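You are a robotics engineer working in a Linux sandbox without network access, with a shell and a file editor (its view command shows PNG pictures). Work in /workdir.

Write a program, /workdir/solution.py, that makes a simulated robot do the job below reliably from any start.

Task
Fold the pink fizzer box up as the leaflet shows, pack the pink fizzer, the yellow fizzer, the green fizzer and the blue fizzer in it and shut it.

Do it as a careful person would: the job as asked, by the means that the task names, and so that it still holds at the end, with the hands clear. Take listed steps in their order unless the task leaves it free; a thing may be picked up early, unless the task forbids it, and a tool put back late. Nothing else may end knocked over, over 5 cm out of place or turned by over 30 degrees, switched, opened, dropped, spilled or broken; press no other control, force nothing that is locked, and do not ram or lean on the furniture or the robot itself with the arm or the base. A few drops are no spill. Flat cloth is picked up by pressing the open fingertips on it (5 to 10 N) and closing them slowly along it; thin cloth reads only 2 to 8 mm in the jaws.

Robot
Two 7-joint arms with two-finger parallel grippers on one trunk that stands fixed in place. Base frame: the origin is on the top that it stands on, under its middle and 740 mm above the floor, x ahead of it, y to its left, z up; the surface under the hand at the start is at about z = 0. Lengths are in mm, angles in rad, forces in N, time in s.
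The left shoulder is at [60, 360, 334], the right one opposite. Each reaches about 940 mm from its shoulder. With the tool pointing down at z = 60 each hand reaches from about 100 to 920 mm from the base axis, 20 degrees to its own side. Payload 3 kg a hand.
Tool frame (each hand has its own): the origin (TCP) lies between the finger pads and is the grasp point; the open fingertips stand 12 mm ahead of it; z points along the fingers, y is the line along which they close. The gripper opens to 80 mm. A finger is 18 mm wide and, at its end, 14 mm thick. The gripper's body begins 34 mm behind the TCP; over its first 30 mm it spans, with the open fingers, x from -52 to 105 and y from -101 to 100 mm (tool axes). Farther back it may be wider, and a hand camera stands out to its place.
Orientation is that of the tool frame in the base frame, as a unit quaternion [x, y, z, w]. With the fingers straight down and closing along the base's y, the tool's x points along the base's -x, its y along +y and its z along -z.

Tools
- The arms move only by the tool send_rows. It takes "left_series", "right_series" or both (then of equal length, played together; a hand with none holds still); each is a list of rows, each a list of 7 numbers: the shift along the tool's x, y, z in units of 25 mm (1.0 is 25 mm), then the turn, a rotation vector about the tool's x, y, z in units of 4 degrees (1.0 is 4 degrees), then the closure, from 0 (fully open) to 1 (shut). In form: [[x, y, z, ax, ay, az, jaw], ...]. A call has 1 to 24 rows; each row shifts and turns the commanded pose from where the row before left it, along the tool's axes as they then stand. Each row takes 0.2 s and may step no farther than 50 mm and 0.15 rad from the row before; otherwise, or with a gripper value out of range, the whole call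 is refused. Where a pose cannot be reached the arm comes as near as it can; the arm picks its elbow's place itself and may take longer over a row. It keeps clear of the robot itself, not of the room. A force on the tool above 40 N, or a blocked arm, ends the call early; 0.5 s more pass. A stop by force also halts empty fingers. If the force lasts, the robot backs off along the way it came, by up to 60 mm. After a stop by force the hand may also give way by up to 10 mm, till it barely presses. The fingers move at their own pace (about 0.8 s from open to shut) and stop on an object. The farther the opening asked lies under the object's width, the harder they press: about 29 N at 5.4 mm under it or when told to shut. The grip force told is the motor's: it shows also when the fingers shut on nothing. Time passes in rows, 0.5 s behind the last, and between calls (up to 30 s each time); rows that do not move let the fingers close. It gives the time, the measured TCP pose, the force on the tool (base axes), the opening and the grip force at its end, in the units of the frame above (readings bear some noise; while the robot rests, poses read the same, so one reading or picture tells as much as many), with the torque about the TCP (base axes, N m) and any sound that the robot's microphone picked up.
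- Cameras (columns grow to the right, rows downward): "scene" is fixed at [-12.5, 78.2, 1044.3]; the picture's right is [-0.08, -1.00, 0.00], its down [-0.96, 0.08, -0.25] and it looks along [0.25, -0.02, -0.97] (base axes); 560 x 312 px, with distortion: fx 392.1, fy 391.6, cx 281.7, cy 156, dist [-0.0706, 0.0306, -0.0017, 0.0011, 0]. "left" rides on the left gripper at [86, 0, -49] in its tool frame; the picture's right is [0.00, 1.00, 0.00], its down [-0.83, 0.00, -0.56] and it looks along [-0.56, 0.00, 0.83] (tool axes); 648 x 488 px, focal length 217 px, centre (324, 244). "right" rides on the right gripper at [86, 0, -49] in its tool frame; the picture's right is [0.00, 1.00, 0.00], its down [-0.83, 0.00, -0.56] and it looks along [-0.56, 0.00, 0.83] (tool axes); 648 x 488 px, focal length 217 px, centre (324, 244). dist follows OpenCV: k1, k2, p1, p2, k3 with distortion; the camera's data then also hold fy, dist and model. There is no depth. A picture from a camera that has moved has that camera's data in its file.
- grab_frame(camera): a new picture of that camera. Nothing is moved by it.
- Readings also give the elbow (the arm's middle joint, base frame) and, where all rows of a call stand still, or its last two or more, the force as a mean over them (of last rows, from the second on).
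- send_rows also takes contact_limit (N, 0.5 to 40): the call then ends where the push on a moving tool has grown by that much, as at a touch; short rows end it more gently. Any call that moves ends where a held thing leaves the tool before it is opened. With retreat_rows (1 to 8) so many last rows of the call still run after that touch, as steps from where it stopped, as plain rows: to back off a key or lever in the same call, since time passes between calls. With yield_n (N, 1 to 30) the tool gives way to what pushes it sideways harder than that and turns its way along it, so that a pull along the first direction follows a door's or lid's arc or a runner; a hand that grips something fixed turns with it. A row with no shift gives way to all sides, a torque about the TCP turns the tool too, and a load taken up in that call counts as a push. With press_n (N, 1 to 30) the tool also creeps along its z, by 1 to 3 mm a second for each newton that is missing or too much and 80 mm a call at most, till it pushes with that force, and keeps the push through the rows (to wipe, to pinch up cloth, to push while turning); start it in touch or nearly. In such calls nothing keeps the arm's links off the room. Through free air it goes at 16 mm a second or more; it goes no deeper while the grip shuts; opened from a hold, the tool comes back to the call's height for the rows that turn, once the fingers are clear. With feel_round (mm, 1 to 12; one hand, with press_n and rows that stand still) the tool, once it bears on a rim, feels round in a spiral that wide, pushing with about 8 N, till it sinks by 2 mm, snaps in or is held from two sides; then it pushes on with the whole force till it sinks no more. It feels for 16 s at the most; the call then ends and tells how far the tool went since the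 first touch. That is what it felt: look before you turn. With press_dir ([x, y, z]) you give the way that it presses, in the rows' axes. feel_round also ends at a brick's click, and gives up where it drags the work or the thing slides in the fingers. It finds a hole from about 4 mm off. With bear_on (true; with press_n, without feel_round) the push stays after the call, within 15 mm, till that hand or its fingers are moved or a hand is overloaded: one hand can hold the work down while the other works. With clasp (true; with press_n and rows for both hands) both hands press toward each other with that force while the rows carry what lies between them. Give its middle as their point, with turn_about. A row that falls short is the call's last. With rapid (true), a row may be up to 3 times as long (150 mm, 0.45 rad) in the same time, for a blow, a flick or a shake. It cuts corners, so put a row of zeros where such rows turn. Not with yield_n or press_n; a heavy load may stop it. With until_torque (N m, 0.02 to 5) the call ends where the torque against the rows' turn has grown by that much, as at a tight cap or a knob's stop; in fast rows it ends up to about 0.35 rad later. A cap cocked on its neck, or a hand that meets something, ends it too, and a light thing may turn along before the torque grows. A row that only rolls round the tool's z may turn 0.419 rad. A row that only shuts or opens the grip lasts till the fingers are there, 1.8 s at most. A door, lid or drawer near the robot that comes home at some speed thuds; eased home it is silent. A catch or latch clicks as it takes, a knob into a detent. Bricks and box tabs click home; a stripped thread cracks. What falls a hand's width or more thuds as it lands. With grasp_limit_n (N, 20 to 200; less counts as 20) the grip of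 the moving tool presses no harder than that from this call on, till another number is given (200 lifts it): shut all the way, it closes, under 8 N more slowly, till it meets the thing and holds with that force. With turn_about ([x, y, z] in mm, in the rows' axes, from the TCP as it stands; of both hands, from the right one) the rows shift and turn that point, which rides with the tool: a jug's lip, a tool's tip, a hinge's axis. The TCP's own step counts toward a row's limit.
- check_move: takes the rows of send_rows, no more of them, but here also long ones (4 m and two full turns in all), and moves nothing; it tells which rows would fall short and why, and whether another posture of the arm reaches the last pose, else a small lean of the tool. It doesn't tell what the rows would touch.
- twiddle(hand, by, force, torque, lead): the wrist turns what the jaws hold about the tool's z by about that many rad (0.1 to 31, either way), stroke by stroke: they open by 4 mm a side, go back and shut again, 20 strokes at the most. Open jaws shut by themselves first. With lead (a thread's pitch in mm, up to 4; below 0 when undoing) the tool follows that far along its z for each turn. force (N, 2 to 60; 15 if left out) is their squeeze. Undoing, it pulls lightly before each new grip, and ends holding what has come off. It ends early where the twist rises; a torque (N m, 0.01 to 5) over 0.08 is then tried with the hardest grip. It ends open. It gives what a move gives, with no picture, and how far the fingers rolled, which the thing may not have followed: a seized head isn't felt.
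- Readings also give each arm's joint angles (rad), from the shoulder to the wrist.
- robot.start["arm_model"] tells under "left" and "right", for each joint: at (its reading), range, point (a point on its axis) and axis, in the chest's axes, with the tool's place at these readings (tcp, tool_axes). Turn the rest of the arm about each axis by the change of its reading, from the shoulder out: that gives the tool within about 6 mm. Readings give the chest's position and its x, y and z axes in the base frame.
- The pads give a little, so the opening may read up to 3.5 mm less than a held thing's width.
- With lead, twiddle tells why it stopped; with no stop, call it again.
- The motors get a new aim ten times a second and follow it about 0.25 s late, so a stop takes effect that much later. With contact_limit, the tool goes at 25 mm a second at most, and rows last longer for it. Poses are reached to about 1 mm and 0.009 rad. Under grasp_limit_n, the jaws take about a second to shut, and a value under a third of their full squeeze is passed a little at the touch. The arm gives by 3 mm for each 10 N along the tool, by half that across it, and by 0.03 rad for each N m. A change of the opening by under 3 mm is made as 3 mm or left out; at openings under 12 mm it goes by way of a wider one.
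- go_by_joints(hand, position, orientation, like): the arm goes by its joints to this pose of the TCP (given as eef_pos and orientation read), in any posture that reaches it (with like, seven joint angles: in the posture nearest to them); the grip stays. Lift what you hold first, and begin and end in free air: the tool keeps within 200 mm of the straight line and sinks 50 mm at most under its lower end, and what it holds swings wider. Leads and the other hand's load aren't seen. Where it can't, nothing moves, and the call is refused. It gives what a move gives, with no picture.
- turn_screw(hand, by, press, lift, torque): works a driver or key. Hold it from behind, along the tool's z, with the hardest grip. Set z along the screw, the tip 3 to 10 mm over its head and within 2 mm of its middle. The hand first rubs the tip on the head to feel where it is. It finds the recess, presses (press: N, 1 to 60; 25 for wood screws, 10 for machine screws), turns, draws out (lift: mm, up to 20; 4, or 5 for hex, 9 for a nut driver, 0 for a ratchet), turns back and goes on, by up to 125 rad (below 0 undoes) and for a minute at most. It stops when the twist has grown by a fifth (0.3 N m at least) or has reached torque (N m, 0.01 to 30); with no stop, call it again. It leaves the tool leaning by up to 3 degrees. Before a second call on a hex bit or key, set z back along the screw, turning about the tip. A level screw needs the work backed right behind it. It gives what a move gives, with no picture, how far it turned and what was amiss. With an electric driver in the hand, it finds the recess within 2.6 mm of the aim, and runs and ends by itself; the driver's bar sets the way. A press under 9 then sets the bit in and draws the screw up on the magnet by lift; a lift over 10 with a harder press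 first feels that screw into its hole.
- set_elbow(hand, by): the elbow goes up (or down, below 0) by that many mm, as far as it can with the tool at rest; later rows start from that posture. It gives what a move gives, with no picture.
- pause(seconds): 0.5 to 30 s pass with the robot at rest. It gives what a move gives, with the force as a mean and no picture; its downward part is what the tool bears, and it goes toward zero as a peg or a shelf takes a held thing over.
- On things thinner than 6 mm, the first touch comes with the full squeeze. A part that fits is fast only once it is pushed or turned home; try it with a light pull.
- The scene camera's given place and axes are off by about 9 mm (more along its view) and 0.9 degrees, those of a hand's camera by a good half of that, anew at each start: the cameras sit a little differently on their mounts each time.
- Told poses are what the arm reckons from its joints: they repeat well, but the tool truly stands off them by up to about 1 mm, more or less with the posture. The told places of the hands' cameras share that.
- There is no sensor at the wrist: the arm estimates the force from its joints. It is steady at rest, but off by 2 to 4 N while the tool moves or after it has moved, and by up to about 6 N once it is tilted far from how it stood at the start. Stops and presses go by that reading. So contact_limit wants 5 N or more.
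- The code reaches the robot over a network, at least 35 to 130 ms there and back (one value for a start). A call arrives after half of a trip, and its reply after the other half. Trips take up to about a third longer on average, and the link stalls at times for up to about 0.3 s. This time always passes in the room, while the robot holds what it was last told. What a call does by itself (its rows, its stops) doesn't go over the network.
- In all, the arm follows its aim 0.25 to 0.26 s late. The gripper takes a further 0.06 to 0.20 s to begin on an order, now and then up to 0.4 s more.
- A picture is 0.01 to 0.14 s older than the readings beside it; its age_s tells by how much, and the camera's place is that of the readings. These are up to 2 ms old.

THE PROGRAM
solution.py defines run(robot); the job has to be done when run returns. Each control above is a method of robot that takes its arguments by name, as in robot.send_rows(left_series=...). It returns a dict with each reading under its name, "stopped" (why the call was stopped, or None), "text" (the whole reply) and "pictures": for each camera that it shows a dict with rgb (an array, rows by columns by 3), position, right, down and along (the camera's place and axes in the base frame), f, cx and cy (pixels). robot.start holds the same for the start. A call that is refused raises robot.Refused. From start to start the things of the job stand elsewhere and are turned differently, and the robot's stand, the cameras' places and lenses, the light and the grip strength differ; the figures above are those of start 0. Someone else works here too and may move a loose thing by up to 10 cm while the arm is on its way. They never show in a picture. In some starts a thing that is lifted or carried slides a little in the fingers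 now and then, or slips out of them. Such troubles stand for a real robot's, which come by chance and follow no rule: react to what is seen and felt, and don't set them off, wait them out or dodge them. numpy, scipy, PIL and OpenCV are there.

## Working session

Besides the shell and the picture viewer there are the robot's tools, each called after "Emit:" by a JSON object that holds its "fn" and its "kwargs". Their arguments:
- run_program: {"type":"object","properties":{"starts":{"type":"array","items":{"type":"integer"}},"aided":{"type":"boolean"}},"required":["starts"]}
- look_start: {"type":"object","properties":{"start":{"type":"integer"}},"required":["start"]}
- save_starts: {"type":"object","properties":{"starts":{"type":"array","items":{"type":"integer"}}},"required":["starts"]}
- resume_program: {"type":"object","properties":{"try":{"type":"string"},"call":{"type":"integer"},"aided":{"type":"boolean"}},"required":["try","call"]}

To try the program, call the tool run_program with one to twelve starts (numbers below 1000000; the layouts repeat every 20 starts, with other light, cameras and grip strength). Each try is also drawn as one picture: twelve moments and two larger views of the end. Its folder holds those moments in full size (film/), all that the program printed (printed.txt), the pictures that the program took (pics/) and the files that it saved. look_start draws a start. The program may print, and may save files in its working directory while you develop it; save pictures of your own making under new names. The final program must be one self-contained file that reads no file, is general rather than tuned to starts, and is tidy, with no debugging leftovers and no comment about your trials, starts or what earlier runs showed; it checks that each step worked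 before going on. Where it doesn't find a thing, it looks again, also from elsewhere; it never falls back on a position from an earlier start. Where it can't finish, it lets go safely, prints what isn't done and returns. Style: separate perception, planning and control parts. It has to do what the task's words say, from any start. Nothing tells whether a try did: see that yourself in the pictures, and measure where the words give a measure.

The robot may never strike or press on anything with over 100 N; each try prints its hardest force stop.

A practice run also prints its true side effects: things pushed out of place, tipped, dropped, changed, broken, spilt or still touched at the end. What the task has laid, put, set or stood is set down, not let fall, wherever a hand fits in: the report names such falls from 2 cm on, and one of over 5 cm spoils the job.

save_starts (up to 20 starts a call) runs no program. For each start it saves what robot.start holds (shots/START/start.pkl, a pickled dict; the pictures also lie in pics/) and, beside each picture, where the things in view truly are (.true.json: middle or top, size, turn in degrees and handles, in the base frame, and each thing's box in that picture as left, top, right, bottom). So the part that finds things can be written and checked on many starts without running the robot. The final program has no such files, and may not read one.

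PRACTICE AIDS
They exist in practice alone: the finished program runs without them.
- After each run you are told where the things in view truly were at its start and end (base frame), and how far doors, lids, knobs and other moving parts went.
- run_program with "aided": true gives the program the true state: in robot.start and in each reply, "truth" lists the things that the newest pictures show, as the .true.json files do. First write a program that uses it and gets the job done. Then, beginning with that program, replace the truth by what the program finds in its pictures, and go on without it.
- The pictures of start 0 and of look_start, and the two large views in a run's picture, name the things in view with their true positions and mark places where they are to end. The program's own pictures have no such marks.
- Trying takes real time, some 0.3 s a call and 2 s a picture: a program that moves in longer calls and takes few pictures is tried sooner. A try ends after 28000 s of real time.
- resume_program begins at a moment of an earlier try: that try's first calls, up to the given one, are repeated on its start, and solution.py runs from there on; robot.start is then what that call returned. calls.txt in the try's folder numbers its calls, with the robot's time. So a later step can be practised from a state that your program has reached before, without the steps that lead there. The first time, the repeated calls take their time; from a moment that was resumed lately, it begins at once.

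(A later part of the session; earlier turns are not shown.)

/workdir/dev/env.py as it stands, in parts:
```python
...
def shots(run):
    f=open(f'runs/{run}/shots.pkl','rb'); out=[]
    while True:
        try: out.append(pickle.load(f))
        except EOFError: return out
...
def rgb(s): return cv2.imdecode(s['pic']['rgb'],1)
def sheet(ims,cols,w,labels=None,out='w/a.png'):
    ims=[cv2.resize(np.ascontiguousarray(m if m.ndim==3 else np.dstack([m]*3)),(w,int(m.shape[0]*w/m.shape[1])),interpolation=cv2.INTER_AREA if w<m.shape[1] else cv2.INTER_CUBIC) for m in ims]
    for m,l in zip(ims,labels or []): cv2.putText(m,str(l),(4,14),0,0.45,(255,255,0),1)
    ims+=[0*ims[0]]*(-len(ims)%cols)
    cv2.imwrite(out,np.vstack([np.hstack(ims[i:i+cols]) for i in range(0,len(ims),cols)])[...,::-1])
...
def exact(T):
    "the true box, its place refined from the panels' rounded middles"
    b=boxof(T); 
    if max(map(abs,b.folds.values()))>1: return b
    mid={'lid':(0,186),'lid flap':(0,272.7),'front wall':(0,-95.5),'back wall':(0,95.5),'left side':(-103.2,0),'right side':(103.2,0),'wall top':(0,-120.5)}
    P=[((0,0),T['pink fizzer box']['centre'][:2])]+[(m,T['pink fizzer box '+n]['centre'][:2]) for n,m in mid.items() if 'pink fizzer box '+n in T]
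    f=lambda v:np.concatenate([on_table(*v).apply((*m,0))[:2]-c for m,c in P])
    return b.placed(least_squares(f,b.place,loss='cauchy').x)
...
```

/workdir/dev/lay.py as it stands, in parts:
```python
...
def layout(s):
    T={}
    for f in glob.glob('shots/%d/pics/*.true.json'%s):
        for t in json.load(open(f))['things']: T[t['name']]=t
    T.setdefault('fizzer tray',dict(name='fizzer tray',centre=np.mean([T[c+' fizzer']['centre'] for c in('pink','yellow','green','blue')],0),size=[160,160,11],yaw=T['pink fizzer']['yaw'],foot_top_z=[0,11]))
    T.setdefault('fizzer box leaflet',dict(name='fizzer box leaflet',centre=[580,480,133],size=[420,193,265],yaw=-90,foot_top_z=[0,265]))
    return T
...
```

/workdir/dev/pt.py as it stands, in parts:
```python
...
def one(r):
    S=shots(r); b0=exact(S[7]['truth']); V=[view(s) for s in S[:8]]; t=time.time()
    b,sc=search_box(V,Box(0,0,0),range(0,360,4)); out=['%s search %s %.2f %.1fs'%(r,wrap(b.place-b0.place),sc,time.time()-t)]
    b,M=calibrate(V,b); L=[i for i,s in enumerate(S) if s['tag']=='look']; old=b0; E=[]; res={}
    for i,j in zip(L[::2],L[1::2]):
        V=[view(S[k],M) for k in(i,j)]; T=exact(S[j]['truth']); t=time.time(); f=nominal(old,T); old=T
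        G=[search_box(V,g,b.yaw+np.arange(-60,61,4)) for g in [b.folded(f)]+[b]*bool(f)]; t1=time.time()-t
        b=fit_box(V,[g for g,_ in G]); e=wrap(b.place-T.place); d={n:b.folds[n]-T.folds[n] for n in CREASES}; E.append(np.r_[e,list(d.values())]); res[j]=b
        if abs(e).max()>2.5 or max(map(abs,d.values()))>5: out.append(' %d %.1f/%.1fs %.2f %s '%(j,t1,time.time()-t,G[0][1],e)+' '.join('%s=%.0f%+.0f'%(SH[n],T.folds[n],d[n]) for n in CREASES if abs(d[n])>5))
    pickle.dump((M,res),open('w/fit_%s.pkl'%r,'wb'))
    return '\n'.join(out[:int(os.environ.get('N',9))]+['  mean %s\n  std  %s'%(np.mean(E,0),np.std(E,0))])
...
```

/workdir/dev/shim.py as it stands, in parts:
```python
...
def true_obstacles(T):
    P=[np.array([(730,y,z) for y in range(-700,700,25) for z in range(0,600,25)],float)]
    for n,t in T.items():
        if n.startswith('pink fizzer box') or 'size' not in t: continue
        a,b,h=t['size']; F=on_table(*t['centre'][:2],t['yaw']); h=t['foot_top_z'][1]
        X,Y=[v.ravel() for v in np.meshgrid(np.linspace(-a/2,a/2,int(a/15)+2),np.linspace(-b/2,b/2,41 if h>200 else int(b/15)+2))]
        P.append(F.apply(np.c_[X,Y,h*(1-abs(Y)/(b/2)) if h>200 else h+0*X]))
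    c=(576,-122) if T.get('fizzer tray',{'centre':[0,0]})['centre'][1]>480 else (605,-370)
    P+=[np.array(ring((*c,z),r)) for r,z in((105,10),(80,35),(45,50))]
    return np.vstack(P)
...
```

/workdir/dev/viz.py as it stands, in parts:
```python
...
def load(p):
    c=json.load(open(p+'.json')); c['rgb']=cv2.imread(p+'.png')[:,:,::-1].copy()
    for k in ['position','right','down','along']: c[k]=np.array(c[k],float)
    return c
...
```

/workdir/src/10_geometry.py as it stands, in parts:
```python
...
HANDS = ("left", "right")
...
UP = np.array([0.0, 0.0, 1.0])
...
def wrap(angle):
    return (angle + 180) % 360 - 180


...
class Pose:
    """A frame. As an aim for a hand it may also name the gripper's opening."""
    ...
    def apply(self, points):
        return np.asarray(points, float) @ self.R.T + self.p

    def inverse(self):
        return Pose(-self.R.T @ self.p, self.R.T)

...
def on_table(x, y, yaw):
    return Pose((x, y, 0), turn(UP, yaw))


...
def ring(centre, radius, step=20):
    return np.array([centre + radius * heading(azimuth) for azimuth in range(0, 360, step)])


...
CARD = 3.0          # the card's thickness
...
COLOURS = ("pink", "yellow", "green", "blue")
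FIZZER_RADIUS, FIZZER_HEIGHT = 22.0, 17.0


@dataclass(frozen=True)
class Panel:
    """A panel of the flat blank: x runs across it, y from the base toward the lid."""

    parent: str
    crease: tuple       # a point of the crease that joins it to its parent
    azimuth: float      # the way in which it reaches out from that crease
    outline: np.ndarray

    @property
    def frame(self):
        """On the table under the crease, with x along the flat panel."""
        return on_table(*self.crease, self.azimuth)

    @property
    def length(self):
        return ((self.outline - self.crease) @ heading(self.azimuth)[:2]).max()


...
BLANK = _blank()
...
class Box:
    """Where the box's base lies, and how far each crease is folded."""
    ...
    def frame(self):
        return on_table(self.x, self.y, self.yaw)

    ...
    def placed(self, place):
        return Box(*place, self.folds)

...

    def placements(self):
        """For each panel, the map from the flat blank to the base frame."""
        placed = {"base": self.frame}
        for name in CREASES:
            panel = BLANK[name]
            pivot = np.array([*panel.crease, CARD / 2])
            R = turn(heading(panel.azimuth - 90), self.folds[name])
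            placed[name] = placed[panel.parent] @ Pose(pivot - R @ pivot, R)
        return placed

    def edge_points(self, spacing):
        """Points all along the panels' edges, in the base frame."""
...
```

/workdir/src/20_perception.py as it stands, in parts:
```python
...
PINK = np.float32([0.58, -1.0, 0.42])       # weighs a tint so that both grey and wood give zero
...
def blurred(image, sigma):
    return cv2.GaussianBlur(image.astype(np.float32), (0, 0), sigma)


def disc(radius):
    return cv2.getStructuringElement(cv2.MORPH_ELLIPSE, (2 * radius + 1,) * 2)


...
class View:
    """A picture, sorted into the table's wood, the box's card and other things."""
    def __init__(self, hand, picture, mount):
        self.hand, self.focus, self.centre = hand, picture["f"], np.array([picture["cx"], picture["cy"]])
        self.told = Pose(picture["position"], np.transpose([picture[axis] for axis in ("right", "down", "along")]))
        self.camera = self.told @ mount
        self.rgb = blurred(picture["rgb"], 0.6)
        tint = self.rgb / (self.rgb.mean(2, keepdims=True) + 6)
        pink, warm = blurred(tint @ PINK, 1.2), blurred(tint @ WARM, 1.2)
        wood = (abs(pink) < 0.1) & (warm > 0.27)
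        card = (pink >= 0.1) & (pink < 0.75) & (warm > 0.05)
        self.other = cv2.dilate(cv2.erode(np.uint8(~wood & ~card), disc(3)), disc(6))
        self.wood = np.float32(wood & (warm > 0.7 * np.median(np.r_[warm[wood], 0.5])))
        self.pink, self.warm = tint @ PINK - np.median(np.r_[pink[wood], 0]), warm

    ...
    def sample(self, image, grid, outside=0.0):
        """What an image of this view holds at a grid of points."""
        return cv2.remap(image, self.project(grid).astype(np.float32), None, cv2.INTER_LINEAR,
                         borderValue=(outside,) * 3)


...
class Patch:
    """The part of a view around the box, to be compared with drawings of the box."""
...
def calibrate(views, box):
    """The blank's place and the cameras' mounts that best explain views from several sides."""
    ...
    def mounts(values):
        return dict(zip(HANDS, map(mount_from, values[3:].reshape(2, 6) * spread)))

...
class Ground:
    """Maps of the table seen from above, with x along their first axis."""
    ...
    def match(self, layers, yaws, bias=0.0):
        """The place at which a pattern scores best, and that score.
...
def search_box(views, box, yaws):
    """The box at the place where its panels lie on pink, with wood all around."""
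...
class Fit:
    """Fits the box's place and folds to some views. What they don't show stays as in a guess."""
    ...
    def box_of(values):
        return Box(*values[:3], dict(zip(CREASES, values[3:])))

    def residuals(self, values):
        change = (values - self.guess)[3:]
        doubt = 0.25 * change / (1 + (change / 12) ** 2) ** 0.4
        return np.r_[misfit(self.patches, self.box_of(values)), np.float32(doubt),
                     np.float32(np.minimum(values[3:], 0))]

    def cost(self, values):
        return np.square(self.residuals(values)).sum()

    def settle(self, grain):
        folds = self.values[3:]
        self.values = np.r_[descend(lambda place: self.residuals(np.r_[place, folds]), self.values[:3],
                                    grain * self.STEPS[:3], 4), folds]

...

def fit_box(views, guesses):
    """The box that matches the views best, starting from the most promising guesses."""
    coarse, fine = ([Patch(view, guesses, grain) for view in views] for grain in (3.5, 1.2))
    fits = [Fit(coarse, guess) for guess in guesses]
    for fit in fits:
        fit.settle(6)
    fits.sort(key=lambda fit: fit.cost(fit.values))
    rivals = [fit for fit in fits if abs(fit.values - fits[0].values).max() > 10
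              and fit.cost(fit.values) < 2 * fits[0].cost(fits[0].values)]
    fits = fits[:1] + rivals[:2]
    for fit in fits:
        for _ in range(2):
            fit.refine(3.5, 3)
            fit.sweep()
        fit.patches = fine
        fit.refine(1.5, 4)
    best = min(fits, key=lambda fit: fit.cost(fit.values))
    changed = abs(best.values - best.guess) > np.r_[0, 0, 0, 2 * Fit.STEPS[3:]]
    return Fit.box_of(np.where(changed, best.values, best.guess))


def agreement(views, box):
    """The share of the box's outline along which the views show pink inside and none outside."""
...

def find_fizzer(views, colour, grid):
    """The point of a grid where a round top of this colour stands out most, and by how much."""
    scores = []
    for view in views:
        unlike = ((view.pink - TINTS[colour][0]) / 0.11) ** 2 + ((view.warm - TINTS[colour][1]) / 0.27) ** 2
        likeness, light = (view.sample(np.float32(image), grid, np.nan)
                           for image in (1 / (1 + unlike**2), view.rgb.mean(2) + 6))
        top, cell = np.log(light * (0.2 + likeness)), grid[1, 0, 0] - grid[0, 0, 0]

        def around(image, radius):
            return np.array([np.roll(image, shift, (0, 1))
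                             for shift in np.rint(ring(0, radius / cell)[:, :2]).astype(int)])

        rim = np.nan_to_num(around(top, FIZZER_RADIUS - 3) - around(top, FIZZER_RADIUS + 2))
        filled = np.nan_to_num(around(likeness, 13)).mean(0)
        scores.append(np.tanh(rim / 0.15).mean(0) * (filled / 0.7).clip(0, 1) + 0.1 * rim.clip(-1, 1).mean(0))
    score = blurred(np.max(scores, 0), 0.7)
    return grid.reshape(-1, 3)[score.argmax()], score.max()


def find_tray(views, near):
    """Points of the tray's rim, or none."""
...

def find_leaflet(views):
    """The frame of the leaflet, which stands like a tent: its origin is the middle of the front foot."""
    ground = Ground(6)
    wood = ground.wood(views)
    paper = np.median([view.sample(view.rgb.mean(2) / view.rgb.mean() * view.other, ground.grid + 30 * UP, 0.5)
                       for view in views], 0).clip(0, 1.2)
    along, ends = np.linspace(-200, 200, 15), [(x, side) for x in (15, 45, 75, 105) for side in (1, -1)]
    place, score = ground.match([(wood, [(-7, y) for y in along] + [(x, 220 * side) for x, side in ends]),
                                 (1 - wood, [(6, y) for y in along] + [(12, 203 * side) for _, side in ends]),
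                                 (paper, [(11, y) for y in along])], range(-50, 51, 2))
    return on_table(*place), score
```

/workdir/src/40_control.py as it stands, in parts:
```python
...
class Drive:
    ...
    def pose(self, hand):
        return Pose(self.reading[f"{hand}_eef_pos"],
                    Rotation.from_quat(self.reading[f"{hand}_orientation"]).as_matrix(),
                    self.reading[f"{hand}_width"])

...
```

View /workdir/w/a.png

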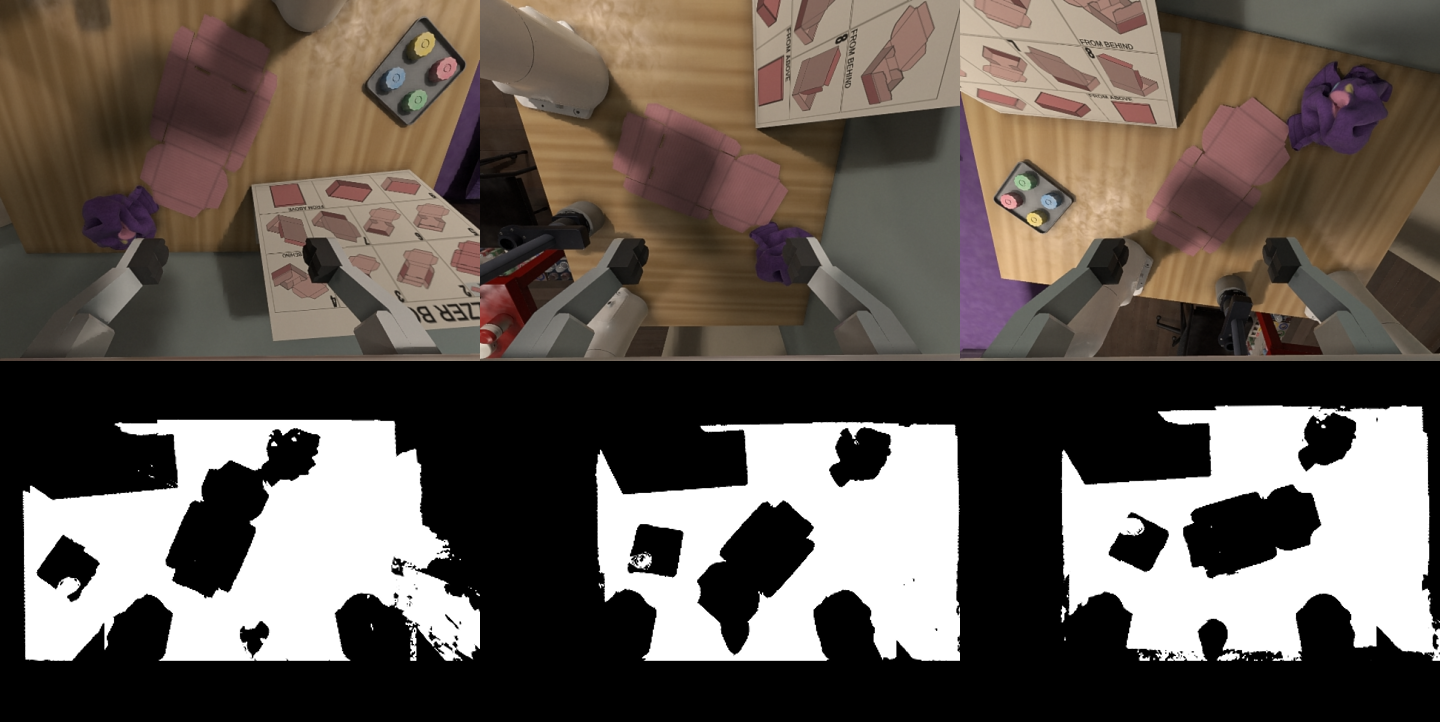

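```bash
cd /workdir && python3 - <<'E'
p='src/20_perception.py'; s=open(p).read()
s=s.replace("self.wood = np.float32(wood & (warm > 0.7 * np.median(np.r_[warm[wood], 0.5])))\n        self.pink, self.warm = tint @ PINK - np.median(np.r_[pink[wood], 0]), warm",
"""cast, warmth = np.median(np.r_[pink[wood], 0]), np.median(np.r_[warm[wood], 0.5])
        self.wood = np.float32((abs(pink - cast) < 0.075) & (warm > 0.7 * warmth))
        self.pink, self.warm = np.float32(tint @ PINK - cast), warm""")
s=s[:s.index("def find_leaflet")]+'''def find_leaflet(views):
    """Surface points of the leaflet, which stands like a tent beyond the box."""
    length, depth, height = LEAFLET
    ground = Ground(5)
    wood = ground.wood(views)
    paper = np.max([view.sample(view.rgb.mean(2) / view.rgb.mean() * view.other, ground.grid + 30 * UP)
                    for view in views], 0).clip(0, 1.2)

    def outline(outward):
        return ([(-outward, y) for y in np.linspace(10 - length / 2, length / 2 - 10, 12)]
                + [(x, side * (length / 2 + outward)) for x in range(10, 100, 20) for side in (1, -1)])

    place, score = ground.match([(wood, outline(6)), (1 - wood, outline(-6)), (paper, outline(-11)[:12])],
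                                range(-60, 61, 2))
    points = [(x * depth, y * length, height * (1 - abs(2 * x - 1)))
              for x in np.linspace(0, 1, 41) for y in np.linspace(-0.51, 0.51, 30)]
    return on_table(*place).apply(points) if score > 0.8 else None


def find_clutter(views, known):
    """Surface points of the wall behind the table, and of what lies on it beside the known things."""
    ground = Ground(6)
    wood = cv2.morphologyEx(np.uint8(ground.wood(views) > 0.5), cv2.MORPH_OPEN, disc(2))
    labels = ndimage.label(wood)[0]
    wood = np.uint8(labels == 1 + np.bincount(labels.ravel())[1:].argmax())
    table = cv2.erode(cv2.fillConvexPoly(0 * wood, cv2.convexHull(cv2.findNonZero(wood)), 1), disc(3))
    new = cKDTree(known[:, :2]).query(ground.grid[..., :2])[0] > 14
    taken = np.uint8(table & (1 - wood) & ndimage.binary_erosion(~ndimage.binary_fill_holes(~new))
                     & (ground.grid[..., 0] > 170))
    depth = ndimage.distance_transform_edt(cv2.morphologyEx(taken, cv2.MORPH_OPEN, disc(2))) * ground.cell
    heaps = (ground.grid + np.minimum(10 + depth, 60)[..., None] * UP)[depth > 0]
    far = np.percentile((ground.grid[..., 0] * wood).max(0)[wood.any(0)], 75)
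    return np.vstack([heaps, list(itertools.product([far], range(-700, 800, 25), range(0, 600, 25)))])


class Eyes:
    """What is known of the things on the table."""

    def __init__(self):
        self.mounts = dict.fromkeys(HANDS, Pose())
        self.box = self.tray_rim = self.fixed = None
        self.fizzers = {}

    @property
    def obstacles(self):
        return np.vstack([self.fixed, self.tray_rim]
                         + [ring(centre, FIZZER_RADIUS) for colour, centre in self.fizzers.items()
                            if not self.box.holds(centre)])

    def view(self, hand, picture):
        return View(hand, picture, self.mounts[hand])

    def survey(self, views):
        """Finds the flat blank, the cameras' mounts and all else. Tells whether that worked."""
        guesses = [search_box(views, Box(0, 0, 0), range(yaw, yaw + 180, 4)) for yaw in (90, 270)]
        box = settled(views, guesses)[0].box
        if agreement(views, box) < 0.4:
            return False
        self.box, self.mounts = calibrate(views, box)
        self.fixed = find_leaflet(views)
        if self.fixed is None or agreement(views, self.box) < 0.8 or not self.find_fizzers(views):
            return False
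        self.fixed = np.vstack([self.fixed, find_clutter(views, np.vstack([self.obstacles, self.box.edge_points(6)]))])
        return True

    def find_box(self, views, expected):
        """Finds the box, which may be as expected, as it was, or elsewhere. Tells how sure that is."""
        guesses = [expected, self.box]
        guesses += [search_box(views, box, box.yaw + np.arange(-72, 73, 4)) for box in guesses]
        box = fit_box(views, guesses)
        return box, agreement(views, box)

    def find_fizzers(self, views):
        """Notes the fizzers and the tray where the views show them. Tells whether all are known."""
        grid = Ground(2).grid[80:380, 150:750] + (CARD + FIZZER_HEIGHT) * UP
        room = cKDTree(self.fixed[:, :2]).query(grid[..., :2], distance_upper_bound=20)[0] > 20
        room = np.logical_and.accumulate(room)
        for colour in COLOURS:
            top, score = find_fizzer(views, colour, grid, room)
            if score > 0.75:
                self.fizzers[colour] = top - FIZZER_HEIGHT / 2 * UP
        waiting = [centre for centre in self.fizzers.values() if not self.box.holds(centre)]
        rim = find_tray(views, np.median(waiting, 0)) if waiting else None
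        self.tray_rim = self.tray_rim if rim is None else rim
        return len(self.fizzers) == len(COLOURS) and self.tray_rim is not None


'''
s=s.replace('''def fit_box(views, guesses):
    """The box that matches the views best, starting from the most promising guesses."""
    coarse, fine = ([Patch(view, guesses, grain) for view in views] for grain in (3.5, 1.2))
    fits = [Fit(coarse, guess) for guess in guesses]
    for fit in fits:
        fit.settle(6)
    fits.sort(key=lambda fit: fit.cost(fit.values))
''','''def settled(views, guesses):
    """Rough fits of the guesses' places, the best first."""
    patches = [Patch(view, guesses, 3.5) for view in views]
    fits = [Fit(patches, guess) for guess in guesses]
    for fit in fits:
        fit.settle(6)
    return sorted(fits, key=lambda fit: fit.cost(fit.values))


def fit_box(views, guesses):
    """The box that matches the views best, starting from the most promising guesses."""
    fits, fine = settled(views, guesses), [Patch(view, guesses, 1.2) for view in views]
''')
s=s.replace('''    def residuals(self, values):
        change''','''    @property
    def box(self):
        return self.box_of(self.values)

    def residuals(self, values):
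        change''')
s=s.replace("def find_fizzer(views, colour, grid):","def find_fizzer(views, colour, grid, room):").replace("score = blurred(np.max(scores, 0), 0.7)","score = blurred(np.max(scores, 0), 0.7) * room")
open(p,'w').write(s)
p='src/10_geometry.py'; s=open(p).read()
s=s.replace("FIZZER_RADIUS, FIZZER_HEIGHT = 22.0, 17.0\n","FIZZER_RADIUS, FIZZER_HEIGHT = 22.0, 17.0\nLEAFLET = 420.0, 193.0, 265.0\n")
s=s.replace('''    def placements(self):''','''    def holds(self, point):
        return bool((abs(self.frame.inverse().apply(point)[:2]) < BLANK["base"].outline.max(0)).all())

    def placements(self):''')
open(p,'w').write(s)
E
cat > dev/t.py <<'E'
from env import *
from multiprocessing import Pool
cv2.setNumThreads(1)
def one(r):
    S=shots(r[5:]); T=S[7]['truth']; b0=exact(T); e=Eyes(); V=[view(s) for s in S[:8]]; t=time.time(); ok=e.survey(V)
    L=e.fixed[:41*30].mean(0)-T['fizzer box leaflet']['centre']
    o='%s %s %.0fs %s leaf %s tray %s wall %.0f'%(r[9:],ok,time.time()-t,wrap(e.box.place-b0.place),L[:2],(e.tray_rim.mean(0)-T['fizzer tray']['centre'])[:2],e.fixed[-1,0])
    m=np.zeros((250,400,3),np.uint8)
    for P,c in((e.obstacles,None),(e.box.edge_points(4),(255,100,150))):
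        i=((900-P[:,0])/4).astype(int).clip(0,249); j=((850-P[:,1])/4).astype(int).clip(0,399); m[i,j]=c or (80+P[:,2:]*2).clip(0,255)
    if len(S)>90:
        M,res=pickle.load(open('w/fit_%s.pkl'%r[5:],'rb')); E={h:[] for h in HANDS}; A=[];A2=[]
        for i,s in enumerate(S[:92]):
            if i in res: b=res[i]
            if s['tag'].startswith('hover'):
                v=view(s,M); f=Fit([Patch(v,[b],1.2)],b); f.settle(2); T=exact(s['truth']); A.append(agreement([v],b)); A2.append(agreement([v],b.placed(b.place+(9,9,0))))
                w=T.frame.inverse().apply(s['reading'][s['hand']+'_eef_pos']); E[s['hand']].append(np.r_[(b.frame.apply(w)-T.frame.apply(w))[:2],(f.box.frame.apply(w)-T.frame.apply(w))[:2]])
        o+=''.join('\n   %s mean %s std %s max %s'%(h,np.mean(E[h],0),np.std(E[h],0),np.abs(E[h]).max(0)) for h in HANDS)+'\n   agree %s moved %s'%(np.sort(A)[:6]*100,np.sort(A2)[-5:]*100)
    return o,m
with Pool(2) as p: R=p.map(one,sorted(glob.glob('runs/10[23]*')))
for o,_ in R: print(o)
sheet([m for _,m in R][:9],3,400)
E
time python3 dev/t.py
```

```text
start20 True 6s [-1.5  1.   0.2] leaf [-1.7  0.7] tray [-3.  0.] wall 686
start21 True 5s [-1.1  1.2 -0. ] leaf [-0.6  5.4] tray [-0.  3.] wall 692
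start25 True 5s [-0.2  0.4 -0.2] leaf [1.4 2.6] tray [2. 0.] wall 692
start29 True 4s [ 0.2 -0.5  0.2] leaf [-3.   1.1] tray [0. 0.] wall 740
start34 True 4s [-0.6  0.4  0.1] leaf [-2.   5.9] tray [ 0. -0.] wall 740
start35 True 4s [ 1.9 -0.3  0.2] leaf [2.6 5.4] tray [ 1. -3.] wall 692
start3 True 4s [-0.5 -1.2  0.1] leaf [ 0.3 -2.3] tray [ 1. -1.] wall 740
   left mean [ 0.4 -0.9  0.4  0.1] std [0.5 0.4 1.1 1.1] max [1.5 1.5 2.  2.4]
   right mean [ 0.3 -0.8 -0.8  0.3] std [0.6 0.7 1.6 1.4] max [1.8 2.4 4.9 2.6]
   agree [62.6 90.3 91.1 91.3 91.5 91.9] moved [74.4 76.4 77.6 79.6 80.7]
start4 True 4s [-0.2 -1.   0.1] leaf [-0.4  1.4] tray [1. 0.] wall 740
   left mean [ 0.  -0.8  1.  -0.2] std [0.4 0.5 1.1 1.3] max [0.7 1.8 3.9 2.9]
   right mean [ 0.2 -0.7 -0.8  0. ] std [0.6 0.6 1.1 0.7] max [2.2 1.6 2.7 1.5]
   agree [83.2 90.  91.  91.2 91.5 91.9] moved [83.9 85.1 88.2 88.2 91.7]
start5 True 4s [ 0.2  0.1 -0.1] leaf [1.4 2.6] tray [2. 0.] wall 692
start6 True 4s [-2.4 -0.3  0.1] leaf [-6.4  0.4] tray [-1. -2.] wall 692
   left mean [-1.5  0.3 -1.1  0.5] std [0.6 0.6 1.2 1.3] max [2.6 1.5 4.  3.1]
   right mean [-1.6  0.3 -2.3  1. ] std [0.6 0.3 1.  0.7] max [2.8 1.  5.3 2.2]
   agree [80.3 88.3 90.2 91.4 91.7 92. ] moved [78.6 79.  81.7 86.1 89.7]
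real	0m31.292s
user	0m54.035s
sys	0m2.503s
```

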